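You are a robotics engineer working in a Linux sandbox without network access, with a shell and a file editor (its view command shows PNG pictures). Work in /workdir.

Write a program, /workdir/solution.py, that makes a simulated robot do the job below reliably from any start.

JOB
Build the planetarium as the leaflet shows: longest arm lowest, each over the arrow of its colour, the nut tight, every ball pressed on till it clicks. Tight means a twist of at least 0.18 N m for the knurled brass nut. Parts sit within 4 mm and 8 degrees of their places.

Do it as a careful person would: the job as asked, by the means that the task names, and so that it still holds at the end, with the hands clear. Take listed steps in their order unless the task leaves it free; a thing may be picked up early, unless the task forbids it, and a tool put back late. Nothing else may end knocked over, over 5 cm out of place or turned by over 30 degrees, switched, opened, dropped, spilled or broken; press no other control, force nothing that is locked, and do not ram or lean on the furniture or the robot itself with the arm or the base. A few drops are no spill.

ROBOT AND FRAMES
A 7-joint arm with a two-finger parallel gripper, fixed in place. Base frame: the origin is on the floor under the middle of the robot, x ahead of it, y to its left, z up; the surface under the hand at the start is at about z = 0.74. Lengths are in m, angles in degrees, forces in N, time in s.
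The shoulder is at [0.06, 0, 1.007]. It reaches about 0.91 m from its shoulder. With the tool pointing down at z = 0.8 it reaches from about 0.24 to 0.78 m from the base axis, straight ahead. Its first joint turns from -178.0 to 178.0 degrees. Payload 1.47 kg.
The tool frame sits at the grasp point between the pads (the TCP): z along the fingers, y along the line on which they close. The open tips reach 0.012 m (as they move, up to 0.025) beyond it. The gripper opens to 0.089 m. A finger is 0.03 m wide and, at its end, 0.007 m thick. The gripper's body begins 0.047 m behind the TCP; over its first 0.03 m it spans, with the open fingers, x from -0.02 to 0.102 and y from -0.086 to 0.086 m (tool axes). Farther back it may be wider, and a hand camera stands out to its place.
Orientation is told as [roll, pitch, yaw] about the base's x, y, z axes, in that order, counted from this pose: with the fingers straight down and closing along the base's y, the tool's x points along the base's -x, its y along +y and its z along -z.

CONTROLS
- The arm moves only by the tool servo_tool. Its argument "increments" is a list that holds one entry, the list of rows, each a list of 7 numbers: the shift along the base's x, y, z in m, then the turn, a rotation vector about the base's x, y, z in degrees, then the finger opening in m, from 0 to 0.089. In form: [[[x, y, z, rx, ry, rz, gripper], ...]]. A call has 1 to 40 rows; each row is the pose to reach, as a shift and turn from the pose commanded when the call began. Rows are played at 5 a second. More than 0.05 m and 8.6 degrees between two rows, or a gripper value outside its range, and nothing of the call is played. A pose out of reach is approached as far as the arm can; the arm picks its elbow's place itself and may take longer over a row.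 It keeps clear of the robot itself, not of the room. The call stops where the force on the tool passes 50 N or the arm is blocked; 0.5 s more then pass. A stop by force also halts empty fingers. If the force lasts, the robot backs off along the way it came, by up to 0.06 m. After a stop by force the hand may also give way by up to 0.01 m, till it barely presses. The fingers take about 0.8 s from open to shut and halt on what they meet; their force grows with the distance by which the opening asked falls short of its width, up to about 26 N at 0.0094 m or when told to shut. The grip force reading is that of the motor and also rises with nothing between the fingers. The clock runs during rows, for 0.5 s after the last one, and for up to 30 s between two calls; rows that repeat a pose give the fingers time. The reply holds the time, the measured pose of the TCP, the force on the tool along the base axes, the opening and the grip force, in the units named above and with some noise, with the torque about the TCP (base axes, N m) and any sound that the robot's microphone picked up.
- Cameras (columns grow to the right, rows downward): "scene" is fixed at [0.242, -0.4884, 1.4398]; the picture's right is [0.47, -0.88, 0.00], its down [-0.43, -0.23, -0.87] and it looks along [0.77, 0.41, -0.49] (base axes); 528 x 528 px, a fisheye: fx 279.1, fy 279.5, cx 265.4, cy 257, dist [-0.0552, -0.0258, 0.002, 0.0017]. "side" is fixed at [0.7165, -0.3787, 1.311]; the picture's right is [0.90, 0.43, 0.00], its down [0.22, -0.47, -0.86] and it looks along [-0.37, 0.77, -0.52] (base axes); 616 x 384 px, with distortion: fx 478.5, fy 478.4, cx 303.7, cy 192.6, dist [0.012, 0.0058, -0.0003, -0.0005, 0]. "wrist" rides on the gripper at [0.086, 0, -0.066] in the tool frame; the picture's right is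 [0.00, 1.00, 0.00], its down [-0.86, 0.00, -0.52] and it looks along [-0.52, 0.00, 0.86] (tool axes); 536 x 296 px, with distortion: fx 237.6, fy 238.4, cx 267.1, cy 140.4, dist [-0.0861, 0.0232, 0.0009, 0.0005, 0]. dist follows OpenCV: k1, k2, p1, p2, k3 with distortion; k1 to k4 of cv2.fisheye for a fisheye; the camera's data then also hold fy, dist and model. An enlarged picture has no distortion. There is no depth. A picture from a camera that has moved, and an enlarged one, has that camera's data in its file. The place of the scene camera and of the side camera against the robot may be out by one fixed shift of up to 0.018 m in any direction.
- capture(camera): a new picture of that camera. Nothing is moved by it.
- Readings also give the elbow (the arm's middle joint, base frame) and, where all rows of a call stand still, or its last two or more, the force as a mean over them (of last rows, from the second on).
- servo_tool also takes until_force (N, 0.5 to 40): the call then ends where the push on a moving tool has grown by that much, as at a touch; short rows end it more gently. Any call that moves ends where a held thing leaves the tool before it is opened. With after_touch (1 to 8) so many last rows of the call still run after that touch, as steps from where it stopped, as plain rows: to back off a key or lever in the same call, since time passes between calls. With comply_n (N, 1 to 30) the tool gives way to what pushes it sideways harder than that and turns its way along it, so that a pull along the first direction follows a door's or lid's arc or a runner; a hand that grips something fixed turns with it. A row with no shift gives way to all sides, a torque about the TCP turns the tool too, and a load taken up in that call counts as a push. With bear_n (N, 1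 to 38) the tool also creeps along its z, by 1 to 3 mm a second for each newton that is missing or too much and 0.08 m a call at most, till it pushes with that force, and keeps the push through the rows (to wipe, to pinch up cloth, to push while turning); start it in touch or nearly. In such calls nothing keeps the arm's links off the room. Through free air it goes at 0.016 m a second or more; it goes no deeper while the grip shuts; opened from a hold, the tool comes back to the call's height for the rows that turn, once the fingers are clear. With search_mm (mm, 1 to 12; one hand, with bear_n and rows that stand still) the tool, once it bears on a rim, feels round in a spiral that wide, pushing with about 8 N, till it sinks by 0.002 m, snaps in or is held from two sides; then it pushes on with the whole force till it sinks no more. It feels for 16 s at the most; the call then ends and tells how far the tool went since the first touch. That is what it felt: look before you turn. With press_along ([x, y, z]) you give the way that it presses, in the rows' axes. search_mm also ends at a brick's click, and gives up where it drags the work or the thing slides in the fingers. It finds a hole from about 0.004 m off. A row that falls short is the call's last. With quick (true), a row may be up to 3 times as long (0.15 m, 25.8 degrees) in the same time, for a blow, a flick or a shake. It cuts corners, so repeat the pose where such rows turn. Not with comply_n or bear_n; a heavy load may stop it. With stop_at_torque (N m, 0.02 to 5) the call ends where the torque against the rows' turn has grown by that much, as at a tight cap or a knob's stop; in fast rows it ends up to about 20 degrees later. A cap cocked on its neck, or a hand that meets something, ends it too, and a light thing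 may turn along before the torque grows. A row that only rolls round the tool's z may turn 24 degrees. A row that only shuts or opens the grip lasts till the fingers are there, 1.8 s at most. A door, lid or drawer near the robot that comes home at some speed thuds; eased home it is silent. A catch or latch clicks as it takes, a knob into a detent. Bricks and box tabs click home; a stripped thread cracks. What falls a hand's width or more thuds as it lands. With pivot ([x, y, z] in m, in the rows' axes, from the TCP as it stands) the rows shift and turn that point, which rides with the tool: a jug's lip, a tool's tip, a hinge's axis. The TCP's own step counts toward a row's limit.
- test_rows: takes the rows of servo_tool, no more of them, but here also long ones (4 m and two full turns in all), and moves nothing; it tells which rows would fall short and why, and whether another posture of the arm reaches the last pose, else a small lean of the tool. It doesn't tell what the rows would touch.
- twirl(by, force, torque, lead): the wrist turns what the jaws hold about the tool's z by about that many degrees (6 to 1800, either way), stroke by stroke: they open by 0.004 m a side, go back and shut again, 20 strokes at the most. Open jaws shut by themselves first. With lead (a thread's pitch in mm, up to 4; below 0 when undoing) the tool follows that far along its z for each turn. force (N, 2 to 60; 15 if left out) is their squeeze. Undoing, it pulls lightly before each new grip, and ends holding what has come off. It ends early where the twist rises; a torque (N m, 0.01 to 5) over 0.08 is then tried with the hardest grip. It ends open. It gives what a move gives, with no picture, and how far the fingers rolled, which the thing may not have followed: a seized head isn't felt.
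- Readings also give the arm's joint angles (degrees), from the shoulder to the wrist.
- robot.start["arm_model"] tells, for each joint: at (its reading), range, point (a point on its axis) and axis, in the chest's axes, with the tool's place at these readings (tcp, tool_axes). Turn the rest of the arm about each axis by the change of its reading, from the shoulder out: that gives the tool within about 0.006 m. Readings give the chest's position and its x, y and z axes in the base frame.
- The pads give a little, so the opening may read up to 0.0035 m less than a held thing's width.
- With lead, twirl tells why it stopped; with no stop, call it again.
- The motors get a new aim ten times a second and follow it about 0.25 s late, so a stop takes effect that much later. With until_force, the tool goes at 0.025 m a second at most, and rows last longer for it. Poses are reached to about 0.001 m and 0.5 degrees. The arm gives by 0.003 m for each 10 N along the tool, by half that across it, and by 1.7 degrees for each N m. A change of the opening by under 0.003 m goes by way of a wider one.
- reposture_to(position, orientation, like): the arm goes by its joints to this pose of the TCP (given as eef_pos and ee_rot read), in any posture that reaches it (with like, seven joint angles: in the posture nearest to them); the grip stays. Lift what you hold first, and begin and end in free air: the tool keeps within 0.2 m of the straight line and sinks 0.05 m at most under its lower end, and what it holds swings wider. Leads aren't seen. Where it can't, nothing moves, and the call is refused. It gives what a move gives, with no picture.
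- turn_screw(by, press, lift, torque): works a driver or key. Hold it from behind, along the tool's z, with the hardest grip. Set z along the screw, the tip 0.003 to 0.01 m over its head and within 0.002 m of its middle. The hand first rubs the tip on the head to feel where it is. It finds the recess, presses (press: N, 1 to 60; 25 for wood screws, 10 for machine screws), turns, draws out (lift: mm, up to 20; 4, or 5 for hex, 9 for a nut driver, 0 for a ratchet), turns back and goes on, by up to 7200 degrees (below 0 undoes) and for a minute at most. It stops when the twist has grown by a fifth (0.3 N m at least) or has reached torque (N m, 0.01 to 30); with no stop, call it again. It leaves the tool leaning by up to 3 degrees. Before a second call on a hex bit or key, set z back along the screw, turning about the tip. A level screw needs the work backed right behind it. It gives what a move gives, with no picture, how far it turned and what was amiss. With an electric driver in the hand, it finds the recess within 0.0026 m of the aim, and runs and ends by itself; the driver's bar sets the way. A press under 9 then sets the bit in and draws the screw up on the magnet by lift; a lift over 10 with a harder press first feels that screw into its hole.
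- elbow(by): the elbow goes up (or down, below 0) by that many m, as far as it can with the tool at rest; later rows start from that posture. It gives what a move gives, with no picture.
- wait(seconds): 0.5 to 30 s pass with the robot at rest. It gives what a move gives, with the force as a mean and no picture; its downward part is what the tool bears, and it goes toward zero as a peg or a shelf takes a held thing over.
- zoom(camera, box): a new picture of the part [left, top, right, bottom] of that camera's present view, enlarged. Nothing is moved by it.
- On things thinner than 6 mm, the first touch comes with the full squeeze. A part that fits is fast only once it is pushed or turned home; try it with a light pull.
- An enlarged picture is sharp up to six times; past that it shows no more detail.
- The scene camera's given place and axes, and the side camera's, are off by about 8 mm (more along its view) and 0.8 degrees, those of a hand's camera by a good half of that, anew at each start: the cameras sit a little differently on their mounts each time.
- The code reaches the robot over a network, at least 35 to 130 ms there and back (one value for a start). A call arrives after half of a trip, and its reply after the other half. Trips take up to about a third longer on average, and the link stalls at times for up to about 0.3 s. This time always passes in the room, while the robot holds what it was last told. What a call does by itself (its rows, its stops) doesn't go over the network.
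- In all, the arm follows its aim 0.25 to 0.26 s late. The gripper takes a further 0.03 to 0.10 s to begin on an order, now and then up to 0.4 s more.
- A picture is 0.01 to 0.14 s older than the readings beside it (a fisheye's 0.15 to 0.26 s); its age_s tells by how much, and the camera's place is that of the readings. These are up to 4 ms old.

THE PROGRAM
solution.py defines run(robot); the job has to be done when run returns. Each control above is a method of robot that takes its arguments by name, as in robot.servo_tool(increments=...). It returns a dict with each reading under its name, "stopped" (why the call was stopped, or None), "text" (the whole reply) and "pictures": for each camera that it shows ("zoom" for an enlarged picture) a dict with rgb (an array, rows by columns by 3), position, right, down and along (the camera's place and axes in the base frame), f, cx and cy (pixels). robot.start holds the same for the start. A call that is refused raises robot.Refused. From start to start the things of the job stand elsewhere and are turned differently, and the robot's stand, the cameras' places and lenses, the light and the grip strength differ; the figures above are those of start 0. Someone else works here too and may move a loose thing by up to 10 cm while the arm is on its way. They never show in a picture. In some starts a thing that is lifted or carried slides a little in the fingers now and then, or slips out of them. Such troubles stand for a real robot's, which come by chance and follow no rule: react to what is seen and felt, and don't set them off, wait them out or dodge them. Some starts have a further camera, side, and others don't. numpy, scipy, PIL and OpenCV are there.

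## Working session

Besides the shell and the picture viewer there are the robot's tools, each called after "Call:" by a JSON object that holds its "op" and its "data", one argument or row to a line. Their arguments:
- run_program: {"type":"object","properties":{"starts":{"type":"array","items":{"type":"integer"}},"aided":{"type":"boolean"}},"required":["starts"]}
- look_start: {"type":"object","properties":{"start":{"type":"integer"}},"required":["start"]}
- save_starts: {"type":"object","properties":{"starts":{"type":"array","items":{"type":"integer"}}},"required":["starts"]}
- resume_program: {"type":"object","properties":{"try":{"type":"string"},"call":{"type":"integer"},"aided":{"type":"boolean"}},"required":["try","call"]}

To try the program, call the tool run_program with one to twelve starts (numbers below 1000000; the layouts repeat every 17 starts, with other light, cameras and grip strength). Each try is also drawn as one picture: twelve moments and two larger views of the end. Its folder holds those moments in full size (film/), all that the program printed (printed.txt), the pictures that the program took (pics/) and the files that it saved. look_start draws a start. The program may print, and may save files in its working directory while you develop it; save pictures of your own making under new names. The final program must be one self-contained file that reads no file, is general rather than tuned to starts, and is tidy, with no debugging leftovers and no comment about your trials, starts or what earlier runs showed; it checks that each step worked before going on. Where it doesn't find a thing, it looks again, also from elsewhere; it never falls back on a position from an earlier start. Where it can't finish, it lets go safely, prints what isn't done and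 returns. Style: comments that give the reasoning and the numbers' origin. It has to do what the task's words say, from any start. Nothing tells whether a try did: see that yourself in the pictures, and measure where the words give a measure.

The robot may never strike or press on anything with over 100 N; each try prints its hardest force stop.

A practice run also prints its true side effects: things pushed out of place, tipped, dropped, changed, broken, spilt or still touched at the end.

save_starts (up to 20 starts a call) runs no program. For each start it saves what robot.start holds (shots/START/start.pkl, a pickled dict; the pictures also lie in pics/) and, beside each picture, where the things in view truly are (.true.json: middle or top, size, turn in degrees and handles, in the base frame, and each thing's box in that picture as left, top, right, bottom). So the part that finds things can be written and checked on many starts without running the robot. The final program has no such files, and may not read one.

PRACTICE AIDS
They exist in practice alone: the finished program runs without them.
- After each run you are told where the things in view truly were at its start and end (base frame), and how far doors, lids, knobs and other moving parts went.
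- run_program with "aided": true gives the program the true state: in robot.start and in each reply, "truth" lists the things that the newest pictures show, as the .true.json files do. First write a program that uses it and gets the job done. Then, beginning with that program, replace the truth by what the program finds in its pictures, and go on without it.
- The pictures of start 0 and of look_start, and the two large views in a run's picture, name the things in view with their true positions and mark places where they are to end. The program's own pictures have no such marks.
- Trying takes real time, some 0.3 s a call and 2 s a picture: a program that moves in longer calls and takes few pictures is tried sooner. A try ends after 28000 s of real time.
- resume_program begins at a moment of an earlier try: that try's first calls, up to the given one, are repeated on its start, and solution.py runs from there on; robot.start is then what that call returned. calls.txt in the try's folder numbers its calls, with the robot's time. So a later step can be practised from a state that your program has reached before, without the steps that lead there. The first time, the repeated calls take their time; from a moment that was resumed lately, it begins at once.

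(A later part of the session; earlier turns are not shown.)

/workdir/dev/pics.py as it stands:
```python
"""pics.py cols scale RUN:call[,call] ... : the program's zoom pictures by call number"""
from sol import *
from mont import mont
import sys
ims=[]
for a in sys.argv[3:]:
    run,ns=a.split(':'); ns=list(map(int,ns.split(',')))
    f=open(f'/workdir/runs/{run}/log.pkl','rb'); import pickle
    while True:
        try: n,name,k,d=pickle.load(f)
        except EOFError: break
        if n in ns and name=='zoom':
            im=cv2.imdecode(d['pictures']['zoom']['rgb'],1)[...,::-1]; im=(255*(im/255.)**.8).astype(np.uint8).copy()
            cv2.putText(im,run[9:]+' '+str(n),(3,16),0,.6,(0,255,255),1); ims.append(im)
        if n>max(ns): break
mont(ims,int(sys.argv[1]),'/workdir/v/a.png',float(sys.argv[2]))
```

Call:
{"op": "run_program", "data": {
  "starts": [147,151,153,154,155,156,157,158,159,160,161,162]
}}

```text
start 147: the program ran to its end; ended at 1108 s after 698 calls; force stops 0; side effects: none; picture: runs/029_start147/film.png
truly, at the start (base frame, m): star chart base middle [0.534, -0.095, 0.809], turned -120.0 degrees; blue planet arm middle [0.447, 0.168, 0.799], turned -56.0 degrees; teal planet arm middle [0.634, 0.153, 0.787], turned 100.0 degrees; yellow planet arm middle [0.55, 0.137, 0.787], turned 90.0 degrees; flat planet ring middle [0.457, -0.468, 0.758], turned -90.0 degrees; orange planet arm middle [0.278, -0.037, 0.775], turned 100.0 degrees; red planet arm middle [0.247, 0.218, 0.769], turned -96.0 degrees; green planet arm middle [0.592, 0.323, 0.765], turned 123.0 degrees; white planet arm middle [0.419, 0.299, 0.763], turned 10.0 degrees; brown planet arm middle [0.511, 0.418, 0.751], turned 33.0 degrees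; blue planet middle [0.535, -0.541, 0.754], turned -177.0 degrees; teal planet middle [0.333, -0.48, 0.76], turned -160.0 degrees; yellow planet middle [0.266, -0.201, 0.757], turned 1.0 degrees; orange planet middle [0.315, -0.554, 0.76], turned 175.0 degrees; red planet middle [0.604, -0.404, 0.75], turned -32.0 degrees; green planet middle [0.247, -0.499, 0.752], turned 174.0 degrees
truly, at the end (base frame, m): star chart base middle [0.533, -0.095, 0.809], turned -119.0 degrees; blue planet arm middle [0.552, -0.161, 0.827], turned -74.0 degrees; teal planet arm middle [0.563, -0.042, 0.833], turned 61.0 degrees; yellow planet arm middle [0.482, -0.11, 0.839], turned -164.0 degrees; flat planet ring middle [0.421, -0.128, 0.894], turned 120.0 degrees; orange planet arm middle [0.573, -0.118, 0.845], turned -29.0 degrees; red planet arm middle [0.523, -0.059, 0.851], turned 106.0 degrees; green planet arm middle [0.527, -0.127, 0.859], turned -119.0 degrees; white planet arm middle [0.556, -0.089, 0.863], turned 15.0 degrees; brown planet arm middle [0.52, -0.088, 0.869], turned 151.0 degrees; blue planet middle [0.573, -0.236, 0.889], turned 78.0 degrees; teal planet middle [0.597, 0.019, 0.889], turned -24.0 degrees; yellow planet middle [0.422, -0.127, 0.892], turned 31.0 degrees; orange planet middle [0.621, -0.144, 0.895], turned -156.0 degrees; red planet middle [0.51, -0.013, 0.884], turned 58.0 degrees; green planet middle [0.499, -0.157, 0.886], turned 174.0 degrees
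The planetarium is built.

start 151: the program ran to its end; ended at 1864 s after 1081 calls; force stops 0; side effects: none; picture: runs/029_start151/film.png
truly, at the start (base frame, m): star chart base middle [0.526, 0.038, 0.809], turned -89.0 degrees; blue planet arm middle [0.361, 0.066, 0.793], turned -117.0 degrees; teal planet arm middle [0.413, 0.289, 0.793], turned 137.0 degrees; yellow planet arm middle [0.675, 0.246, 0.781], turned 97.0 degrees; flat planet ring middle [0.509, -0.305, 0.758], turned -90.0 degrees; orange planet arm middle [0.544, 0.175, 0.775], turned -170.0 degrees; red planet arm middle [0.695, 0.459, 0.769], turned -34.0 degrees; green planet arm middle [0.547, 0.431, 0.771], turned 177.0 degrees; white planet arm middle [0.36, 0.428, 0.763], turned -59.0 degrees; brown planet arm middle [0.405, 0.589, 0.751], turned 56.0 degrees; blue planet middle [0.465, -0.044, 0.751], turned -5.0 degrees; teal planet middle [0.319, -0.375, 0.754], turned -133.0 degrees; yellow planet middle [0.657, -0.036, 0.757], turned 89.0 degrees; orange planet middle [0.561, -0.098, 0.76], turned 98.0 degrees; red planet middle [0.348, -0.157, 0.754], turned 154.0 degrees; green planet middle [0.519, -0.406, 0.75], turned 13.0 degrees
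truly, at the end (base frame, m): star chart base middle [0.526, 0.038, 0.809], turned -89.0 degrees; blue planet arm middle [0.575, -0.01, 0.827], turned -44.0 degrees; teal planet arm middle [0.525, 0.099, 0.833], turned 91.0 degrees; yellow planet arm middle [0.489, -0.001, 0.839], turned -134.0 degrees; flat planet ring middle [0.446, -0.047, 0.894], turned -105.0 degrees; orange planet arm middle [0.572, 0.039, 0.845], turned 2.0 degrees; red planet arm middle [0.498, 0.064, 0.851], turned 136.0 degrees; green planet arm middle [0.536, 0.007, 0.859], turned -89.0 degrees; white planet arm middle [0.542, 0.054, 0.863], turned 46.0 degrees; brown planet arm middle [0.51, 0.037, 0.869], turned -179.0 degrees; blue planet middle [0.631, -0.063, 0.889], turned -13.0 degrees; teal planet middle [0.524, 0.169, 0.889], turned -72.0 degrees; yellow planet middle [0.446, -0.046, 0.892], turned -1.0 degrees; orange planet middle [0.627, 0.04, 0.895], turned -173.0 degrees; red planet middle [0.464, 0.098, 0.884], turned 29.0 degrees; green planet middle [0.527, -0.033, 0.886], turned -126.0 degrees
blue arm: the hand did not get there
yellow arm: it is not seen in the hand
yellow arm: it is not seen in the hand
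yellow arm: it is not seen in the hand
green arm: the hand did not get there
The planetarium is built.

start 153: the program ran to its end; ended at 1067 s after 676 calls; force stops 0; side effects: none; picture: runs/029_start153/film.png
truly, at the start (base frame, m): star chart base middle [0.371, 0.442, 0.809], turned -45.0 degrees; blue planet arm middle [0.373, 0.644, 0.793], turned -45.0 degrees; teal planet arm middle [0.243, 0.335, 0.787], turned -27.0 degrees; yellow planet arm middle [0.184, 0.633, 0.787], turned 161.0 degrees; flat planet ring middle [0.611, 0.179, 0.758], turned -45.0 degrees; orange planet arm middle [0.253, 0.516, 0.775], turned 64.0 degrees; red planet arm middle [-0.013, 0.776, 0.769], turned 91.0 degrees; green planet arm middle [0.056, 0.681, 0.771], turned -150.0 degrees; white planet arm middle [0.013, 0.551, 0.763], turned -48.0 degrees; brown planet arm middle [-0.126, 0.667, 0.751], turned -28.0 degrees; blue planet middle [0.559, 0.254, 0.76], turned -45.0 degrees; teal planet middle [0.74, 0.177, 0.754], turned -107.0 degrees; yellow planet middle [0.735, 0.268, 0.757], turned -165.0 degrees; orange planet middle [0.466, 0.323, 0.76], turned 9.0 degrees; red planet middle [0.385, 0.139, 0.75], turned -20.0 degrees; green planet middle [0.51, 0.355, 0.752], turned -102.0 degrees
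truly, at the end (base frame, m): star chart base middle [0.371, 0.442, 0.809], turned -45.0 degrees; blue planet arm middle [0.44, 0.442, 0.827], turned 0.0 degrees; teal planet arm middle [0.328, 0.485, 0.833], turned 135.0 degrees; yellow planet arm middle [0.372, 0.389, 0.839], turned -90.0 degrees; flat planet ring middle [0.372, 0.326, 0.894], turned 180.0 degrees; orange planet arm middle [0.404, 0.475, 0.845], turned 45.0 degrees; red planet arm middle [0.333, 0.442, 0.851], turned 180.0 degrees; green planet arm middle [0.4, 0.427, 0.859], turned -45.0 degrees; white planet arm middle [0.371, 0.465, 0.863], turned 89.0 degrees; brown planet arm middle [0.36, 0.431, 0.869], turned -135.0 degrees; blue planet middle [0.517, 0.443, 0.889], turned 3.0 degrees; teal planet middle [0.278, 0.534, 0.889], turned 134.0 degrees; yellow planet middle [0.372, 0.326, 0.892], turned -31.0 degrees; orange planet middle [0.443, 0.514, 0.895], turned -171.0 degrees; red planet middle [0.285, 0.442, 0.884], turned -36.0 degrees; green planet middle [0.421, 0.391, 0.886], turned 166.0 degrees
The planetarium is built.

start 154: the program ran to its end; ended at 1231 s after 796 calls; force stops 0; side effects: none; picture: runs/029_start154/film.png
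truly, at the start (base frame, m): star chart base middle [0.408, 0.289, 0.809], turned 150.0 degrees; blue planet arm middle [0.241, 0.47, 0.799], turned 135.0 degrees; teal planet arm middle [0.199, 0.417, 0.793], turned 135.0 degrees; yellow planet arm middle [0.299, 0.525, 0.787], turned -26.0 degrees; flat planet ring middle [0.717, 0.073, 0.758], turned -45.0 degrees; orange planet arm middle [0.501, 0.489, 0.775], turned -67.0 degrees; red planet arm middle [0.112, 0.726, 0.769], turned -109.0 degrees; green planet arm middle [0.24, 0.644, 0.771], turned -45.0 degrees; white planet arm middle [0.083, 0.498, 0.763], turned -45.0 degrees; brown planet arm middle [0.414, 0.664, 0.751], turned 16.0 degrees; blue planet middle [0.636, 0.083, 0.76], turned 55.0 degrees; teal planet middle [0.532, 0.135, 0.76], turned -107.0 degrees; yellow planet middle [0.576, -0.063, 0.757], turned 11.0 degrees; orange planet middle [0.809, 0.045, 0.76], turned -88.0 degrees; red planet middle [0.681, 0.141, 0.756], turned -130.0 degrees; green planet middle [0.767, 0.0, 0.752], turned -49.0 degrees
truly, at the end (base frame, m): star chart base middle [0.408, 0.289, 0.809], turned 150.0 degrees; blue planet arm middle [0.341, 0.272, 0.827], turned -165.0 degrees; teal planet arm middle [0.46, 0.258, 0.833], turned -30.0 degrees; yellow planet arm middle [0.394, 0.34, 0.839], turned 105.0 degrees; flat planet ring middle [0.717, 0.073, 0.758], turned -45.0 degrees; orange planet arm middle [0.384, 0.249, 0.845], turned -121.0 degrees; red planet arm middle [0.445, 0.299, 0.851], turned 15.0 degrees; green planet arm middle [0.376, 0.296, 0.859], turned 149.0 degrees; white planet arm middle [0.414, 0.266, 0.863], turned -76.0 degrees; brown planet arm middle [0.416, 0.302, 0.869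], turned 59.0 degrees; blue planet middle [0.636, 0.083, 0.76], turned 55.0 degrees; teal planet middle [0.532, 0.135, 0.76], turned -108.0 degrees; yellow planet middle [0.576, -0.063, 0.757], turned 11.0 degrees; orange planet middle [0.809, 0.045, 0.76], turned -88.0 degrees; red planet middle [0.49, 0.311, 0.884], turned -105.0 degrees; green planet middle [0.347, 0.325, 0.886], turned -109.0 degrees
moon: the hand did not get there
moon: the fingers met something on the way down
moon: there is no room for the fingers round it
moon: the fingers met something on the way down
moon: there is no room for the fingers round it
moon: the fingers met something on the way down
moon: there is no room for the fingers round it
moon: the fingers met something on the way down
moon: there is no room for the fingers round it
moon: the fingers met something on the way down
moon: there is no room for the fingers round it
moon: the fingers met something on the way down
moon: there is no room for the fingers round it
moon: the fingers met something on the way down
moon: there is no room for the fingers round it
Stopped, as the moon could not be fitted. Not fitted: moon, blue planet, teal planet, yellow planet, orange planet, ring

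start 155: the program ran to its end; ended at 1181 s after 763 calls; force stops 0; side effects: none; picture: runs/029_start155/film.png
truly, at the start (base frame, m): star chart base middle [0.632, -0.011, 0.809], turned -90.0 degrees; blue planet arm middle [0.649, 0.113, 0.793], turned -1.0 degrees; teal planet arm middle [0.471, 0.129, 0.787], turned -170.0 degrees; yellow planet arm middle [0.745, 0.286, 0.781], turned 101.0 degrees; flat planet ring middle [0.609, -0.355, 0.758], turned -90.0 degrees; orange planet arm middle [0.464, 0.03, 0.775], turned 156.0 degrees; red planet arm middle [0.649, 0.523, 0.769], turned 12.0 degrees; green planet arm middle [0.66, 0.387, 0.771], turned -91.0 degrees; white planet arm middle [0.454, 0.536, 0.757], turned -77.0 degrees; brown planet arm middle [0.609, 0.234, 0.757], turned -65.0 degrees; blue planet middle [0.45, -0.263, 0.76], turned 158.0 degrees; teal planet middle [0.404, -0.114, 0.754], turned -125.0 degrees; yellow planet middle [0.514, -0.198, 0.763], turned 149.0 degrees; orange planet middle [0.459, -0.435, 0.759], turned -26.0 degrees; red planet middle [0.587, -0.264, 0.756], turned 152.0 degrees; green planet middle [0.562, -0.133, 0.752], turned 178.0 degrees
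truly, at the end (base frame, m): star chart base middle [0.632, -0.011, 0.809], turned -89.0 degrees; blue planet arm middle [0.681, -0.058, 0.827], turned -44.0 degrees; teal planet arm middle [0.631, 0.05, 0.833], turned 91.0 degrees; yellow planet arm middle [0.595, -0.049, 0.839], turned -134.0 degrees; flat planet ring middle [0.551, -0.094, 0.894], turned 30.0 degrees; orange planet arm middle [0.678, -0.01, 0.845], turned 1.0 degrees; red planet arm middle [0.605, 0.016, 0.851], turned 136.0 degrees; green planet arm middle [0.643, -0.041, 0.859], turned -89.0 degrees; white planet arm middle [0.648, 0.006, 0.863], turned 45.0 degrees; brown planet arm middle [0.616, -0.01, 0.869], turned -179.0 degrees; blue planet middle [0.737, -0.112, 0.889], turned 81.0 degrees; teal planet middle [0.63, 0.12, 0.889], turned -20.0 degrees; yellow planet middle [0.552, -0.094, 0.892], turned 135.0 degrees; orange planet middle [0.733, -0.01, 0.895], turned 37.0 degrees; red planet middle [0.571, 0.049, 0.884], turned 107.0 degrees; green planet middle [0.633, -0.081, 0.886], turned -138.0 degrees
The planetarium is built.

start 156: the program ran to its end; ended at 1054 s after 659 calls; force stops 0; side effects: none; picture: runs/029_start156/film.png
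truly, at the start (base frame, m): star chart base middle [0.511, -0.019, 0.809], turned 149.0 degrees; blue planet arm middle [0.403, 0.212, 0.799], turned 90.0 degrees; teal planet arm middle [0.306, 0.021, 0.787], turned 125.0 degrees; yellow planet arm middle [0.539, 0.197, 0.787], turned 90.0 degrees; flat planet ring middle [0.459, -0.405, 0.758], turned -90.0 degrees; orange planet arm middle [0.471, 0.189, 0.781], turned 90.0 degrees; red planet arm middle [0.407, 0.339, 0.775], turned -22.0 degrees; green planet arm middle [0.484, 0.474, 0.765], turned 76.0 degrees; white planet arm middle [0.339, 0.503, 0.757], turned 155.0 degrees; brown planet arm middle [0.322, 0.196, 0.757], turned 167.0 degrees; blue planet middle [0.351, -0.335, 0.76], turned 140.0 degrees; teal planet middle [0.263, -0.187, 0.754], turned 82.0 degrees; yellow planet middle [0.513, -0.489, 0.757], turned -8.0 degrees; orange planet middle [0.609, -0.292, 0.76], turned 40.0 degrees; red planet middle [0.238, -0.4, 0.75], turned 42.0 degrees; green planet middle [0.412, -0.478, 0.752], turned 71.0 degrees
truly, at the end (base frame, m): star chart base middle [0.564, -0.081, 0.809], turned 150.0 degrees; blue planet arm middle [0.499, -0.099, 0.827], turned -165.0 degrees; teal planet arm middle [0.618, -0.111, 0.833], turned -29.0 degrees; yellow planet arm middle [0.55, -0.03, 0.839], turned 106.0 degrees; flat planet ring middle [0.533, 0.03, 0.894], turned -30.0 degrees; orange planet arm middle [0.542, -0.121, 0.845], turned -119.0 degrees; red planet arm middle [0.601, -0.071, 0.851], turned 15.0 degrees; green planet arm middle [0.533, -0.075, 0.859], turned 150.0 degrees; white planet arm middle [0.571, -0.104, 0.863], turned -75.0 degrees; brown planet arm middle [0.572, -0.067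, 0.869], turned 60.0 degrees; blue planet middle [0.424, -0.12, 0.889], turned -113.0 degrees; teal planet middle [0.679, -0.145, 0.889], turned -157.0 degrees; yellow planet middle [0.533, 0.03, 0.892], turned 127.0 degrees; orange planet middle [0.515, -0.169, 0.895], turned 9.0 degrees; red planet middle [0.647, -0.059, 0.884], turned 134.0 degrees; green planet middle [0.503, -0.046, 0.886], turned -18.0 degrees
The planetarium is built.

start 157: the program ran to its end; ended at 1161 s after 703 calls; force stops 0; side effects: none; picture: runs/029_start157/film.png
truly, at the start (base frame, m): star chart base middle [0.352, 0.454, 0.809], turned -158.0 degrees; blue planet arm middle [0.1, 0.541, 0.799], turned 135.0 degrees; teal planet arm middle [0.057, 0.487, 0.793], turned 135.0 degrees; yellow planet arm middle [0.207, 0.626, 0.787], turned 135.0 degrees; flat planet ring middle [0.576, 0.144, 0.758], turned -45.0 degrees; orange planet arm middle [0.244, 0.73, 0.775], turned -53.0 degrees; red planet arm middle [-0.055, 0.765, 0.769], turned 168.0 degrees; green planet arm middle [0.099, 0.715, 0.771], turned -45.0 degrees; white planet arm middle [0.159, 0.309, 0.757], turned -44.0 degrees; brown planet arm middle [-0.015, 0.622, 0.757], turned -45.0 degrees; blue planet middle [0.621, 0.368, 0.751], turned 125.0 degrees; teal planet middle [0.568, 0.054, 0.754], turned -25.0 degrees; yellow planet middle [0.196, 0.364, 0.757], turned 137.0 degrees; orange planet middle [0.214, 0.225, 0.76], turned 83.0 degrees; red planet middle [0.621, 0.271, 0.75], turned 175.0 degrees; green planet middle [0.418, 0.214, 0.758], turned 125.0 degrees
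truly, at the end (base frame, m): star chart base middle [0.352, 0.454, 0.809], turned -158.0 degrees; blue planet arm middle [0.325, 0.392, 0.827], turned -113.0 degrees; teal planet arm middle [0.408, 0.477, 0.833], turned 22.0 degrees; yellow planet arm middle [0.303, 0.475, 0.839], turned 157.0 degrees; flat planet ring middle [0.246, 0.499, 0.894], turned -30.0 degrees; orange planet arm middle [0.369, 0.411, 0.845], turned -68.0 degrees; red planet arm middle [0.367, 0.489, 0.851], turned 67.0 degrees; green planet arm middle [0.327, 0.433, 0.859], turned -158.0 degrees; white planet arm middle [0.373, 0.445, 0.863], turned -23.0 degrees; brown planet arm middle [0.346, 0.469, 0.869], turned 112.0 degrees; blue planet middle [0.294, 0.32, 0.889], turned -85.0 degrees; teal planet middle [0.473, 0.503, 0.889], turned -10.0 degrees; yellow planet middle [0.245, 0.5, 0.892], turned 122.0 degrees; orange planet middle [0.389, 0.36, 0.895], turned 158.0 degrees; red planet middle [0.386, 0.533, 0.884], turned -81.0 degrees; green planet middle [0.286, 0.428, 0.886], turned 93.0 degrees
The planetarium is built.

start 158: the program ran to its end; ended at 1163 s after 704 calls; force stops 0; side effects: none; picture: runs/029_start158/film.png
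truly, at the start (base frame, m): star chart base middle [0.438, 0.305, 0.809], turned -47.0 degrees; blue planet arm middle [0.206, 0.435, 0.799], turned 135.0 degrees; teal planet arm middle [0.238, 0.295, 0.787], turned -138.0 degrees; yellow planet arm middle [0.313, 0.52, 0.787], turned 135.0 degrees; flat planet ring middle [0.682, 0.038, 0.758], turned -45.0 degrees; orange planet arm middle [0.303, 0.203, 0.775], turned -78.0 degrees; red planet arm middle [0.229, 0.524, 0.775], turned -49.0 degrees; green planet arm middle [0.429, 0.531, 0.765], turned 149.0 degrees; white planet arm middle [0.258, 0.659, 0.757], turned 134.0 degrees; brown planet arm middle [-0.047, 0.528, 0.751], turned 157.0 degrees; blue planet middle [0.676, -0.075, 0.754], turned -117.0 degrees; teal planet middle [0.566, 0.213, 0.754], turned 9.0 degrees; yellow planet middle [0.668, -0.103, 0.757], turned -162.0 degrees; orange planet middle [0.469, 0.132, 0.76], turned 139.0 degrees; red planet middle [0.77, 0.194, 0.75], turned -113.0 degrees; green planet middle [0.613, 0.274, 0.752], turned 93.0 degrees
truly, at the end (base frame, m): star chart base middle [0.437, 0.305, 0.809], turned -46.0 degrees; blue planet arm middle [0.506, 0.304, 0.827], turned -1.0 degrees; teal planet arm middle [0.395, 0.349, 0.833], turned 134.0 degrees; yellow planet arm middle [0.437, 0.252, 0.839], turned -91.0 degrees; flat planet ring middle [0.436, 0.189, 0.894], turned 45.0 degrees; orange planet arm middle [0.47, 0.337, 0.845], turned 44.0 degrees; red planet arm middle [0.399, 0.306, 0.851], turned 179.0 degrees; green planet arm middle [0.466, 0.29, 0.859], turned -46.0 degrees; white planet arm middle [0.438, 0.329, 0.863], turned 89.0 degrees; brown planet arm middle [0.426, 0.294, 0.869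], turned -136.0 degrees; blue planet middle [0.584, 0.304, 0.889], turned -57.0 degrees; teal planet middle [0.346, 0.399, 0.889], turned 141.0 degrees; yellow planet middle [0.436, 0.189, 0.892], turned 156.0 degrees; orange planet middle [0.51, 0.376, 0.895], turned -132.0 degrees; red planet middle [0.351, 0.307, 0.884], turned -54.0 degrees; green planet middle [0.486, 0.254, 0.886], turned 154.0 degrees
white arm: it stuck on the post
The planetarium is built.

start 159: the program ran to its end; ended at 1147 s after 745 calls; force stops 0; side effects: none; picture: runs/029_start159/film.png
truly, at the start (base frame, m): star chart base middle [0.421, 0.302, 0.809], turned 46.0 degrees; blue planet arm middle [0.277, 0.527, 0.799], turned 153.0 degrees; teal planet arm middle [0.234, 0.452, 0.793], turned 135.0 degrees; yellow planet arm middle [0.531, 0.534, 0.781], turned -73.0 degrees; flat planet ring middle [0.752, 0.109, 0.758], turned -45.0 degrees; orange planet arm middle [0.273, 0.663, 0.781], turned 113.0 degrees; red planet arm middle [0.415, 0.689, 0.769], turned -50.0 degrees; green planet arm middle [0.071, 0.647, 0.765], turned 57.0 degrees; white planet arm middle [0.119, 0.533, 0.763], turned -45.0 degrees; brown planet arm middle [0.181, 0.752, 0.751], turned 111.0 degrees; blue planet middle [0.663, 0.073, 0.76], turned -16.0 degrees; teal planet middle [0.593, 0.07, 0.76], turned -12.0 degrees; yellow planet middle [0.569, -0.007, 0.757], turned 64.0 degrees; orange planet middle [0.81, 0.25, 0.76], turned 113.0 degrees; red planet middle [0.651, 0.293, 0.75], turned 29.0 degrees; green planet middle [0.471, 0.075, 0.752], turned -94.0 degrees
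truly, at the end (base frame, m): star chart base middle [0.421, 0.302, 0.809], turned 46.0 degrees; blue planet arm middle [0.42, 0.37, 0.827], turned 91.0 degrees; teal planet arm middle [0.379, 0.258, 0.833], turned -134.0 degrees; yellow planet arm middle [0.474, 0.303, 0.839], turned 1.0 degrees; flat planet ring middle [0.537, 0.304, 0.894], turned 30.0 degrees; orange planet arm middle [0.388, 0.334, 0.845], turned 136.0 degrees; red planet arm middle [0.421, 0.263, 0.851], turned -89.0 degrees; green planet arm middle [0.435, 0.33, 0.859], turned 46.0 degrees; white planet arm middle [0.397, 0.301, 0.863], turned -179.0 degrees; brown planet arm middle [0.432, 0.29, 0.869], turned -44.0 degrees; blue planet middle [0.418, 0.448, 0.889], turned -162.0 degrees; teal planet middle [0.33, 0.207, 0.889], turned -43.0 degrees; yellow planet middle [0.537, 0.304, 0.892], turned 77.0 degrees; orange planet middle [0.348, 0.372, 0.895], turned -35.0 degrees; red planet middle [0.422, 0.216, 0.884], turned 134.0 degrees; green planet middle [0.47, 0.352, 0.886], turned -4.0 degrees
yellow arm: the hand did not get there
white arm: it did not come up
The planetarium is built.

start 160: the program ran to its end; ended at 1172 s after 716 calls; force stops 0; side effects: none; picture: runs/029_start160/film.png
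truly, at the start (base frame, m): star chart base middle [0.481, 0.334, 0.809], turned -44.0 degrees; blue planet arm middle [0.297, 0.26, 0.793], turned -48.0 degrees; teal planet arm middle [0.348, 0.387, 0.787], turned 41.0 degrees; yellow planet arm middle [0.229, 0.426, 0.787], turned 153.0 degrees; flat planet ring middle [0.717, 0.073, 0.758], turned -45.0 degrees; orange planet arm middle [0.354, 0.129, 0.775], turned -48.0 degrees; red planet arm middle [0.073, 0.654, 0.769], turned 66.0 degrees; green planet arm middle [0.331, 0.703, 0.765], turned 102.0 degrees; white planet arm middle [0.242, 0.629, 0.763], turned 101.0 degrees; brown planet arm middle [0.209, 0.787, 0.751], turned 58.0 degrees; blue planet middle [0.595, 0.249, 0.754], turned -4.0 degrees; teal planet middle [0.858, 0.133, 0.754], turned 4.0 degrees; yellow planet middle [0.53, 0.109, 0.763], turned -19.0 degrees; orange planet middle [0.675, 0.334, 0.76], turned -111.0 degrees; red planet middle [0.814, 0.066, 0.75], turned 137.0 degrees; green planet middle [0.706, 0.293, 0.752], turned 35.0 degrees
truly, at the end (base frame, m): star chart base middle [0.481, 0.333, 0.809], turned -45.0 degrees; blue planet arm middle [0.549, 0.334, 0.827], turned 1.0 degrees; teal planet arm middle [0.437, 0.375, 0.833], turned 136.0 degrees; yellow planet arm middle [0.481, 0.28, 0.839], turned -89.0 degrees; flat planet ring middle [0.482, 0.217, 0.894], turned -44.0 degrees; orange planet arm middle [0.513, 0.366, 0.845], turned 45.0 degrees; red planet arm middle [0.443, 0.333, 0.851], turned -180.0 degrees; green planet arm middle [0.51, 0.319, 0.859], turned -45.0 degrees; white planet arm middle [0.481, 0.356, 0.863], turned 90.0 degrees; brown planet arm middle [0.47, 0.321, 0.869], turned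 -133.0 degrees; blue planet middle [0.627, 0.336, 0.889], turned 148.0 degrees; teal planet middle [0.387, 0.424, 0.889], turned -86.0 degrees; yellow planet middle [0.482, 0.217, 0.892], turned -50.0 degrees; orange planet middle [0.552, 0.405, 0.895], turned -81.0 degrees; red planet middle [0.395, 0.333, 0.884], turned -75.0 degrees; green planet middle [0.531, 0.283, 0.886], turned -10.0 degrees
The planetarium is built.

start 161: the program ran to its end; ended at 684 s after 475 calls; force stops 0; side effects: none; picture: runs/029_start161/film.png
truly, at the start (base frame, m): star chart base middle [0.364, 0.475, 0.809], turned -48.0 degrees; blue planet arm middle [0.155, 0.563, 0.799], turned 136.0 degrees; teal planet arm middle [0.23, 0.352, 0.787], turned 167.0 degrees; yellow planet arm middle [0.362, 0.653, 0.781], turned -44.0 degrees; flat planet ring middle [0.611, 0.179, 0.758], turned -45.0 degrees; orange planet arm middle [0.218, 0.597, 0.781], turned 136.0 degrees; red planet arm middle [0.231, 0.757, 0.769], turned -45.0 degrees; green planet arm middle [0.149, 0.737, 0.771], turned -44.0 degrees; white planet arm middle [0.029, 0.588, 0.763], turned 142.0 degrees; brown planet arm middle [0.032, 0.751, 0.751], turned 57.0 degrees; blue planet middle [0.513, 0.365, 0.754], turned -25.0 degrees; teal planet middle [0.527, 0.333, 0.759], turned 131.0 degrees; yellow planet middle [0.61, 0.416, 0.757], turned -6.0 degrees; orange planet middle [0.588, 0.03, 0.76], turned 63.0 degrees; red planet middle [0.548, 0.083, 0.755], turned 169.0 degrees; green planet middle [0.651, 0.281, 0.758], turned -62.0 degrees
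truly, at the end (base frame, m): star chart base middle [0.364, 0.475, 0.809], turned -48.0 degrees; blue planet arm middle [0.432, 0.471, 0.827], turned -3.0 degrees; teal planet arm middle [0.322, 0.52, 0.833], turned 133.0 degrees; yellow planet arm middle [0.361, 0.422, 0.839], turned -93.0 degrees; flat planet ring middle [0.611, 0.179, 0.758], turned -45.0 degrees; orange planet arm middle [0.397, 0.506, 0.845], turned 43.0 degrees; red planet arm middle [0.326, 0.477, 0.851], turned 177.0 degrees; green planet arm middle [0.392, 0.458, 0.859], turned -48.0 degrees; white planet arm middle [0.365, 0.498, 0.863], turned 87.0 degrees; brown planet arm middle [0.352, 0.464, 0.869], turned -138.0 degrees; blue planet middle [0.162, 0.497, 0.76], turned -114.0 degrees; teal planet middle [0.527, 0.333, 0.759], turned 131.0 degrees; yellow planet middle [0.61, 0.416, 0.757], turned -6.0 degrees; orange planet middle [0.588, 0.03, 0.76], turned 63.0 degrees; red planet middle [0.548, 0.083, 0.755], turned 169.0 degrees; green planet middle [0.651, 0.281, 0.758], turned -62.0 degrees
nut: it did not come up
nut: the hand did not get there
nut: there is no room for the fingers round it
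nut: there is no room for the fingers round it
nut: there is no room for the fingers round it
nut: there is no room for the fingers round it
nut: there is no room for the fingers round it
nut: there is no room for the fingers round it
nut: there is no room for the fingers round it
nut: there is no room for the fingers round it
nut: there is no room for the fingers round it
nut: there is no room for the fingers round it
nut: there is no room for the fingers round it
nut: there is no room for the fingers round it
nut: there is no room for the fingers round it
Stopped, as the nut could not be fitted. Not fitted: nut, sun, red planet, green planet, white planet, brown planet, moon, blue planet, teal planet, yellow planet, orange planet, ring

start 162: the program ran to its end; ended at 1445 s after 859 calls; force stops 0; side effects: none; picture: runs/029_start162/film.png
truly, at the start (base frame, m): star chart base middle [0.58, 0.057, 0.809], turned 2.0 degrees; blue planet arm middle [0.403, 0.262, 0.799], turned 90.0 degrees; teal planet arm middle [0.645, 0.323, 0.787], turned 72.0 degrees; yellow planet arm middle [0.539, 0.247, 0.787], turned 90.0 degrees; flat planet ring middle [0.459, -0.355, 0.758], turned -90.0 degrees; orange planet arm middle [0.416, -0.003, 0.775], turned -103.0 degrees; red planet arm middle [0.331, 0.329, 0.775], turned 76.0 degrees; green planet arm middle [0.421, 0.531, 0.765], turned -126.0 degrees; white planet arm middle [0.307, 0.522, 0.757], turned -114.0 degrees; brown planet arm middle [0.339, 0.222, 0.757], turned -41.0 degrees; blue planet middle [0.601, -0.096, 0.754], turned -26.0 degrees; teal planet middle [0.363, -0.484, 0.752], turned 25.0 degrees; yellow planet middle [0.355, -0.146, 0.757], turned -148.0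 degrees; orange planet middle [0.375, -0.315, 0.766], turned 156.0 degrees; red planet middle [0.255, -0.156, 0.75], turned 10.0 degrees; green planet middle [0.428, -0.138, 0.752], turned 178.0 degrees
truly, at the end (base frame, m): star chart base middle [0.58, 0.057, 0.809], turned 2.0 degrees; blue planet arm middle [0.627, 0.106, 0.827], turned 47.0 degrees; teal planet arm middle [0.519, 0.054, 0.833], turned -178.0 degrees; yellow planet arm middle [0.619, 0.02, 0.839], turned -43.0 degrees; flat planet ring middle [0.665, -0.022, 0.894], turned -165.0 degrees; orange planet arm middle [0.579, 0.103, 0.845], turned 92.0 degrees; red planet arm middle [0.554, 0.029, 0.851], turned -133.0 degrees; green planet arm middle [0.611, 0.068, 0.859], turned 2.0 degrees; white planet arm middle [0.563, 0.073, 0.863], turned 137.0 degrees; brown planet arm middle [0.581, 0.041, 0.869], turned -88.0 degrees; blue planet middle [0.68, 0.163, 0.889], turned 46.0 degrees; teal planet middle [0.449, 0.052, 0.889], turned 169.0 degrees; yellow planet middle [0.665, -0.022, 0.892], turned -178.0 degrees; orange planet middle [0.577, 0.158, 0.895], turned -84.0 degrees; red planet middle [0.521, -0.005, 0.884], turned 70.0 degrees; green planet middle [0.651, 0.059, 0.886], turned -78.0 degrees
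green arm: the hand did not get there
The planetarium is built.
```

```bash
cd /workdir/dev; f=../runs/029_start154/out.txt; n=$(grep -n "TROUBLE moon" $f | head -1 | cut -d: -f1); sed -n "$((n-14)),$((n+60))p" $f | cut -c1-220
```

```text
[523 855s]   over seat [-0.23  0.11 10.02] 0.29
[524 859s]   <servo_tool> heard: snap stopped in row 16: the force on the tool changed by as much as was asked; the commanded pose now lies on the row's line, as far along as the tool got
[524 859s]   lower [-0.33 -0.09  6.12] [-0.8  0.2 -0.7]
[527 862s] chart 0.99 [407.67 288.81 740.17] [-0.4  -0.07  0.  ] [-0.    0.   -0.04]
[528 862s] check brown planet 0.97 [-0.03 -0.06  0.  ] [-0.29 -0.38  0.  ]
[531 866s] review []
[532 866s] confirm moon 0.95 [567.54 353.48 748.43] [ 0.65 -0.37  0.2 ] [ 0. -0.  0.]
[535 869s] orient moon 0.91 spare -0.77 tilt 1.68 -10.19 evidence 5.38
[535 869s] plan moon True 5.97 1.89 13.0 27.0 42 [10.    0.   20.55] lean -20.0
[538 875s] confirm moon 0.97 [567.54 353.21 747.56] [ 0.04 -0.14  0.02] [-0.01 -0.02 -0.  ]
[542 881s]   lower [-1.09  0.47 -0.38] [0.   0.02 0.32]
[543 882s]   at grasp [ 0.31 -0.13 -0.68] [0.  0.2 0.3]
[544 883s]   shut 13.0 [-0.31 -0.07  0.06]
[547 889s]   <servo_tool> stopped in row 7: the held thing left the tool; the commanded pose is now the measured one
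[547 889s] TROUBLE moon the hand did not get there
[551 894s] review ['moon']
[551 894s]    cand moon [632.65 263.98 748.2 ] 0.65 0.66 1
[551 894s]    cand moon [535.94 149.32 756.72] 0.48 0.45 1
[551 894s] found moon [632.65 263.98 748.2 ] -0.0 0.55
[551 894s] lead moon 0.35 [535.94 149.32 756.72]
[555 896s] confirm moon 0.7 [633.51 265.96 748.34] [0.86 1.99 0.14] [-0.   -0.01 -0.  ]
[558 899s] orient moon 0.73 spare -2.43 tilt 76.21 -109.76 evidence 4.19
[561 905s] orient moon 0.56 spare -2.16 tilt 76.21 -109.76 evidence 3.66
[564 909s] orient moon 0.66 spare -2.34 tilt 80.7 -107.97 evidence 12.51
[566 916s]   reposture [ 21.9  24.1  -0.4  90.3   2.9  62.5 140.3] 0.45
[568 918s] orient moon 0.6 spare -2.49 tilt 76.21 -109.76 evidence 15.89
[568 918s] plan moon False inf 8.88 13.0 27.0 42 [-12.5    0.    22.16] lean 48.0
[570 926s]   reposture [   7.4   42.4    2.5   82.9   49.8   70.5 -120.1] 2.5
[572 928s] confirm moon 0.68 [633.26 266.44 746.13] [0.3  0.34 0.31] [-0.02  0.    0.  ]
[574 932s]   <servo_tool> stopped in row 6: the force on the tool changed by as much as was asked; the commanded pose now lies on the row's line, as far along as the tool got
[574 932s]   lower [0.81 1.98 6.36] [-0.9  0.9  0.6]
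[575 933s] TROUBLE moon the fingers met something on the way down
[578 937s]   reposture [  19.2   35.    -1.1   64.6   12.5   82.9 -103.3] 1.1
[580 939s] review []
[581 939s] confirm moon 0.96 [633.41 266.19 746.19] [ 0.15 -0.25  0.07] [-0. -0.  0.]
[584 942s] orient moon 0.84 spare -2.51 tilt 80.7 -107.97 evidence 12.84
[586 948s]   reposture [16.7 31.3 -0.8 93.6 17.6 52.5 95.7] 0.8
[588 949s] orient moon 0.62 spare -2.5 tilt 76.21 -109.76 evidence 14.04
[588 949s] TROUBLE moon there is no room for the fingers round it
[592 954s] review []
[593 954s] confirm moon 0.96 [632.73 266.15 745.5 ] [-0.75 -0.03 -0.3 ] [-0. -0.  0.]
[596 957s] orient moon 0.66 spare -2.67 tilt 80.7 -107.97 evidence 4.98
[599 962s] orient moon 0.63 spare -2.34 tilt 80.7 -107.97 evidence 9.22
[600 966s]   reposture [17.  31.3 -1.3 93.6 17.9 52.5 95.3] 1.3
[602 967s] orient moon 0.59 spare -2.53 tilt 80.7 -107.97 evidence 11.29
[602 967s] plan moon False inf 9.31 13.0 27.0 42 [-12.5   0.   22.1] lean 40.0
[604 974s]   reposture [  10.5   40.8    1.9   82.7   42.4   67.4 -115.5] 1.9
[606 976s] confirm moon 0.68 [632.94 266.07 745.72] [ 0.1   0.15 -0.05] [ 0.   -0.01  0.  ]
[609 981s]   <servo_tool> stopped in row 7: the force on the tool changed by as much as was asked; the commanded pose now lies on the row's line, as far along as the tool got
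[609 981s]   lower [-0.4   2.46  4.31] [-1.96  0.9   4.62]
[610 982s] TROUBLE moon the fingers met something on the way down
[614 987s] review []
[615 987s] confirm moon 0.97 [633.33 266.41 746.19] [0.38 0.34 0.47] [ 0. -0. -0.]
[618 990s] orient moon 0.82 spare -2.2 tilt 76.21 -109.76 evidence 12.57
[620 995s]   reposture [17.4 31.4 -1.6 93.4 18.3 52.8 95. ] 1.6
[622 997s] orient moon 0.61 spare -2.36 tilt 76.21 -109.76 evidence 16.16
[622 997s] TROUBLE moon there is no room for the fingers round it
[626 1002s] review []
[627 1002s] confirm moon 0.87 [633.08 266.04 745.51] [-0.48 -0.4  -0.44] [-0. -0.  0.]
[630 1004s] orient moon 0.64 spare -2.2 tilt 80.7 -107.97 evidence 5.19
[633 1007s] orient moon 0.66 spare -2.45 tilt 80.7 -107.97 evidence 7.28
[636 1010s] orient moon 0.7 spare -2.36 tilt 80.7 -107.97 evidence 13.19
[636 1010s] plan moon False inf 11.3 13.0 27.0 42 [-12.5    0.    21.88] lean 40.0
[638 1018s]   reposture [   9.8   40.9    3.    82.6   41.6   67.3 -115.4] 3.0
[640 1021s] confirm moon 0.72 [633.02 266.12 745.8 ] [ 0.11  0.21 -0.15] [ 0.  0. -0.]
[642 1024s]   <servo_tool> stopped in row 6: the force on the tool changed by as much as was asked; the commanded pose now lies on the row's line, as far along as the tool got
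[642 1024s]   lower [-0.23  1.87  4.81] [ 0.7 -0.3  1.6]
[643 1025s] TROUBLE moon the fingers met something on the way down
[647 1030s] review []
[648 1030s] confirm moon 0.97 [633.17 266.3  746.22] [0.16 0.18 0.43] [ 0.  0. -0.]
[651 1033s] orient moon 0.84 spare -2.13 tilt 83.44 -110.91 evidence 13.91
[652 1037s]   reposture [16.  31.1  0.1 93.8 17.  52.2 96.2] 0.27
[654 1039s] orient moon 0.67 spare -2.31 tilt 76.21 -109.76 evidence 17.45
[654 1039s] TROUBLE moon there is no room for the fingers round it
[658 1044s] review []
```

```bash
cd /workdir/dev; f=../runs/029_start161/out.txt; n=$(grep -n "TROUBLE nut" $f | head -1 | cut -d: -f1); sed -n "$((n-8)),$((n+62))p" $f | cut -c1-220
```

```text
[301 406s] check brown arm 0.96 [-0.27 -0.13 -0.75] [ 0.05 -0.05  0.11]
[304 410s] review []
[305 410s] confirm nut 0.96 [426.43 213.63 746.62] [0.99 0.08 0.04] [-0. -0. -0.]
[305 410s] plan nut True 2.87 1.06 30 44.0 42 [ 0.    0.   27.88] lean -0.0
[308 416s] confirm nut 0.94 [426.23 213.72 747.4 ] [-0.2   0.09  0.79] [-0.01 -0.    0.  ]
[310 420s]   lower [-0.33 -0.42 -0.28] [-0.06 -0.35 -0.17]
[311 420s]   at grasp [-0.23 -0.42 -0.18] [-0.1  0.7  0.2]
[312 422s]   shut 29.9 [-0.41  0.39  1.57]
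[313 425s] TROUBLE nut it did not come up
[317 430s] review ['nut']
[317 430s]    cand nut [433.93 207.52 746.33] 1.0 0.88 1
[317 430s] found nut [433.93 207.52 746.33] -0.0 0.95
[317 430s]    guess nut [435.7  207.99 747.46] 15.28 score 0.68 share 0.97
[317 430s]    guess nut [430.39 206.96 754.74] 47.23 score 0.65 share 0.95
[317 430s]    guess nut [435.88 208.11 747.69] 18.78 score 0.64 share 0.97
[317 430s]    guess nut [434.23 208.64 746.71] 11.34 score 0.64 share 0.97
[317 430s]    guess nut [431.3  205.84 752.  ] 36.95 score 0.63 share 0.95
[317 430s]    guess nut [431.82 205.04 753.28] 41.91 score 0.63 share 0.97
[317 430s]    guess nut [433.9  207.02 744.42] 0.51 score 0.62 share 0.97
[317 430s]    guess nut [433.99 206.94 744.39] 0.4 score 0.6 share 0.97
[317 430s]    guess nut [430.45 209.08 763.19] 140.97 score 0.6 share 0.97
[317 430s]    guess nut [430.27 209.13 762.36] 138.21 score 0.6 share 0.95
[317 430s]    guess nut [430.1  209.19 762.01] 136.91 score 0.6 share 0.9
[317 430s]    guess nut [430.58 210.11 762.13] 136.63 score 0.6 share 0.95
[317 430s]    guess nut [432.45 212.07 761.32] 134.48 score 0.59 share 0.97
[317 430s]    guess nut [432.48 212.02 761.49] 135.12 score 0.59 share 0.97
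[317 430s]    guess nut [433.84 212.77 761.51] 131.72 score 0.59 share 0.95
[317 430s]    guess nut [432.92 212.19 761.75] 135.93 score 0.59 share 0.97
[317 430s]    guess nut [433.67 212.42 761.39] 134.67 score 0.59 share 1.0
[317 430s]    guess nut [433.99 212.46 761.51] 134.4 score 0.59 share 0.95
[317 430s]    guess nut [436.52 204.95 763.27] 140.47 score 0.59 share 0.85
[317 430s]    guess nut [436.82 205.09 763.15] 140.07 score 0.59 share 0.9
[317 430s]    guess nut [436.76 204.83 762.4 ] 137.82 score 0.59 share 0.86
[317 430s]    guess nut [436.86 204.88 762.79] 138.69 score 0.58 share 0.9
[317 430s]    guess nut [437.75 210.9  761.35] 132.08 score 0.58 share 0.97
[317 430s]    guess nut [437.03 205.   762.04] 136.98 score 0.58 share 0.83
[317 430s]    guess nut [437.01 205.03 762.15] 136.93 score 0.58 share 0.86
[317 430s]    guess nut [434.62 212.61 761.52] 133.62 score 0.58 share 0.95
[317 430s]    guess nut [437.33 210.89 761.64] 135.75 score 0.57 share 0.95
[317 430s]    guess nut [437.3  211.67 761.23] 127.92 score 0.57 share 0.9
[317 430s]    guess nut [434.28 204.91 764.68] 147.54 score 0.57 share 0.97
[317 430s]    guess nut [432.96 204.74 764.17] 145.36 score 0.57 share 0.97
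[317 430s]    guess nut [430.9  207.2  764.58] 145.69 score 0.56 share 0.95
[317 430s]    guess nut [431.71 205.11 761.94] 136.12 score 0.55 share 0.76
[317 430s] untangle nut 1 1.88
[320 436s]    guess nut [434.4  208.45 747.09] 7.65 score 0.62 share 0.93
[320 436s]    guess nut [434.35 208.58 747.08] 8.79 score 0.6 share 0.9
[320 436s]    guess nut [434.   208.45 747.14] 6.43 score 0.58 share 0.92
[320 436s]    guess nut [433.85 208.34 747.22] 4.95 score 0.58 share 0.94
[320 436s]    guess nut [434.05 207.88 747.15] 1.54 score 0.58 share 0.99
[320 436s]    guess nut [434.13 207.87 747.01] 1.5 score 0.56 share 0.99
[320 436s]    guess nut [433.56 204.2  749.29] 40.93 score 0.53 share 0.79
[320 436s]    guess nut [432.85 212.32 758.35] 136.05 score 0.53 share 0.82
[320 436s]    guess nut [432.64 212.45 758.56] 135.36 score 0.53 share 0.8
[320 436s]    guess nut [432.81 212.4  758.54] 135.68 score 0.53 share 0.78
[320 436s]    guess nut [432.88 212.38 758.16] 134.87 score 0.53 share 0.82
[320 436s]    guess nut [432.23 212.75 758.06] 130.78 score 0.53 share 0.88
[320 436s]    guess nut [432.29 212.23 758.23] 135.46 score 0.52 share 0.9
[320 436s]    guess nut [431.67 211.83 757.39] 133.4 score 0.52 share 0.96
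[320 436s]    guess nut [430.81 211.35 757.75] 133.9 score 0.51 share 0.95
[320 436s]    guess nut [430.83 211.43 757.79] 133.76 score 0.51 share 0.94
[320 436s]    guess nut [430.68 205.14 759.35] 141.73 score 0.51 share 0.68
[320 436s]    guess nut [429.9  210.86 758.01] 132.11 score 0.51 share 0.88
[320 436s]    guess nut [436.04 205.17 764.98] 146.98 score 0.5 share 0.52
[320 436s]    guess nut [436.11 205.11 765.14] 146.19 score 0.5 share 0.53
[320 436s]    guess nut [428.12 208.48 759.63] 135.89 score 0.49 share 0.77
[320 436s]    guess nut [428.3  208.25 759.47] 136.55 score 0.49 share 0.77
[320 436s]    guess nut [430.62 204.75 758.67] 137.25 score 0.49 share 0.61
[320 436s]    guess nut [428.   208.23 759.57] 134.73 score 0.48 share 0.75
[320 436s]    guess nut [434.67 204.25 760.95] 142.93 score 0.48 share 0.56
[320 436s]    guess nut [429.85 205.57 757.96] 134.96 score 0.48 share 0.84
```

```bash
cd /workdir/dev; f=../runs/029_start161/out.txt; grep -v "guess" $f | awk -F'[][ ]' '$2>=320 && $2<=362' | cut -c1-200; python3 pics.py 3 0.6 029_start154:555,558,561,572,581,584 029_start161:339,342,345
```

```text
[320 436s] untangle nut 2 1.65
[323 443s] untangle nut 3 1.55
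[323 443s] plan nut True 2.91 0.23 30 44.0 42 [ 0.    0.   25.87] lean 0.0
[324 452s]   reposture [ 35.    6.9  -5.9 136.8   0.9  36.4 148.3] 5.86
[326 454s] confirm nut 0.93 [433.94 207.79 747.16] [-0.36  0.12  0.18] [ 0.   -0.01 -0.  ]
[328 458s]   lower [-1.04  0.31  0.46] [ 0.32  0.14 -0.08]
[329 459s]   at grasp [0.26 0.31 0.36] [ 0.3  0.2 -0.2]
[330 460s]   shut 30.3 [ 0.37 -0.12 -0.1 ]
[333 468s]   <reposture_to> heard: thud stopped: the held thing left the tool; the commanded pose is now the measured one
[333 468s]   reposture [52.  13.8 -0.5 96.4  0.4 69.8 43.1] 27.59
[333 468s] TROUBLE nut the hand did not get there
[337 473s] chart 0.98 [363.14 475.05 740.07] [-0.26  0.22  0.  ] [ 0.    0.   -0.02]
[337 473s] review ['nut', 'sun', 'brown planet']
[337 473s]    cand nut [499.73 463.82 740.06] 0.37 0.61 1
[337 473s]    cand nut [372.42 270.24 740.09] 0.4 0.42 1
[337 473s]    cand nut [402.39 283.67 740.14] 0.44 0.26 1
[337 473s]    cand sun [392.4  277.02 764.42] 0.77 0.72 1
[337 473s]    cand brown planet [289.49 253.13 749.63] 0.81 0.39 1
[337 473s]    cand brown planet [411.24 399.61 749.67] 0.54 0.38 1
[337 473s]    cand brown planet [434.93 416.66 749.61] 0.31 0.38 1
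[337 473s]    cand brown planet [408.03 398.7  749.64] 0.65 0.36 1
[337 473s] found sun [392.4  277.02 764.42] -0.0 0.68
[337 473s] found brown planet [289.49 253.13 749.63] 0.0 0.56
[337 473s] lead brown planet 0.21 [434.93 416.66 749.61]
[337 473s] untangle nut 1 1.16
[340 479s] untangle nut 2 1.07
[343 486s] untangle nut 3 1.06
[346 493s] review []
[347 493s] confirm blue planet 1.0 [513.15 364.69 754.15] [-0.2  -0.69 -0.27] [ 0. -0.  0.]
[350 496s] orient blue planet 1.0 spare -0.17 tilt 1.54 -127.05 evidence 4.29
[353 501s] confirm blue planet 1.0 [513.26 364.57 755.45] [-0.04  0.01  0.05] [-0.01  0.01  0.  ]
[356 506s]   lower [ 0.64 -0.67  0.34] [-0.42  0.    0.46]
[359 508s]   at grasp [0.24 0.23 0.44] [ 2.1 -0.5  3.5]
[360 510s]   shut 22.8 [1.52 0.24 3.21]
[362 513s] stub in hand 0.64 3.09
[362 513s] grip blue planet 1.0 [ 1.51  0.14 20.23] [-0.1   0.14 -0.52] [ 0.03 -0.24  0.  ] 22.8
[362 513s] parking [162.14 497.74 746.12] 1.54 0.0 2.25 0.0 -90.3
```

View /workdir/v/a.png

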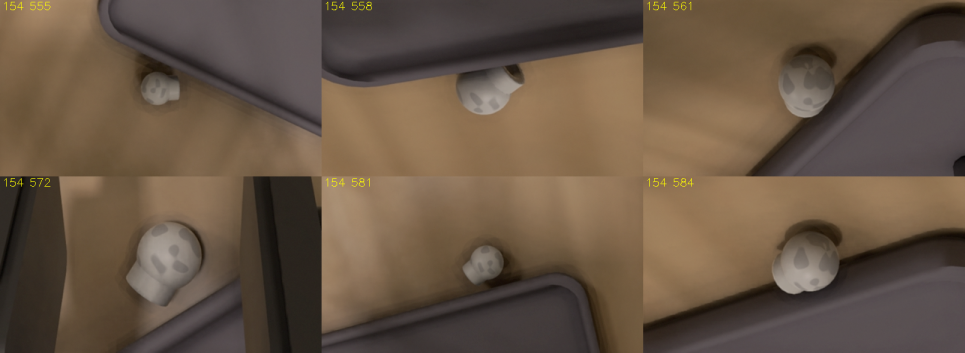

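```bash
cd /workdir/dev; python3 pics.py 3 0.8 029_start161:337,340,343; f=../runs/029_start161/out.txt; grep "^\[343" $f | head -8 | cut -c1-150;  grep -v "guess" $f | awk -F'[][ ]' '$2>=362 && $2<=385' | cut -c1-200
```

```text
[343 486s]    guess nut [499.29 465.19 743.8 ] 26.67 score 0.57 share 0.56
[343 486s]    guess nut [499.87 465.68 741.68] 14.81 score 0.56 share 0.66
[343 486s]    guess nut [500.02 465.4  743.92] 24.59 score 0.56 share 0.5
[343 486s]    guess nut [500.38 468.31 749.38] 50.52 score 0.54 share 0.57
[343 486s]    guess nut [500.14 468.39 749.79] 59.11 score 0.54 share 0.5
[343 486s]    guess nut [499.59 467.76 749.06] 48.6 score 0.54 share 0.54
[343 486s]    guess nut [500.56 465.23 741.54] 5.32 score 0.54 share 0.61
[343 486s]    guess nut [500.44 468.33 749.61] 65.06 score 0.53 share 0.47
[362 513s] stub in hand 0.64 3.09
[362 513s] grip blue planet 1.0 [ 1.51  0.14 20.23] [-0.1   0.14 -0.52] [ 0.03 -0.24  0.  ] 22.8
[362 513s] parking [162.14 497.74 746.12] 1.54 0.0 2.25 0.0 -90.3
[364 522s]   reposture [  71.4    9.2    7.3  110.2   -1.4   61.1 -130.7] 7.3
[366 526s]   lower [ 0.05 -0.35  0.11] [0.11 0.19 0.01]
[367 528s]   <servo_tool> stopped in row 7: the force on the tool changed by as much as was asked; the commanded pose now lies on the row's line, as far along as the tool got
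[367 528s]   lower [-0.15 -0.05  2.81] [-0.1 -0.1  0.7]
[369 531s] TROUBLE nut there is no room for the fingers round it
[372 536s]   reposture [  60.2  -10.3   -9.9  127.4   -7.6   43.5 -165.3] 1.54
[374 539s] chart 0.99 [363.52 474.98 740.07] [ 0.38 -0.07 -0.  ] [ 0.  0. -0.]
[374 539s] review []
[375 539s] confirm nut 0.56 [499.98 465.91 741.73] [0.12 0.23 0.05] [ 0.   -0.01 -0.  ]
[375 539s] confirm nut 0.56 [499.98 465.91 741.73] [0.12 0.23 0.05] [ 0.   -0.01 -0.  ]
[376 545s]   reposture [31.  49.  -0.8 60.9 21.9 78.5 64.6] 0.8
[378 546s] confirm nut 0.57 [499.59 465.99 741.6 ] [-0.4   0.08 -0.13] [-0.01 -0.01 -0.  ]
[378 546s] TROUBLE nut there is no room for the fingers round it
[382 550s] chart 0.96 [363.22 475.18 740.07] [-0.3  0.2  0. ] [ 0.    0.   -0.03]
[382 550s] review []
[383 550s] confirm nut 0.58 [499.58 466.06 741.73] [-0.01  0.07  0.12] [-0.  0.  0.]
[383 550s] confirm nut 0.58 [499.58 466.06 741.73] [-0.01  0.07  0.12] [-0.  0.  0.]
[384 554s]   reposture [ 53.6  47.    1.7  52.5  -8.3  84.  -64. ] 1.7
```

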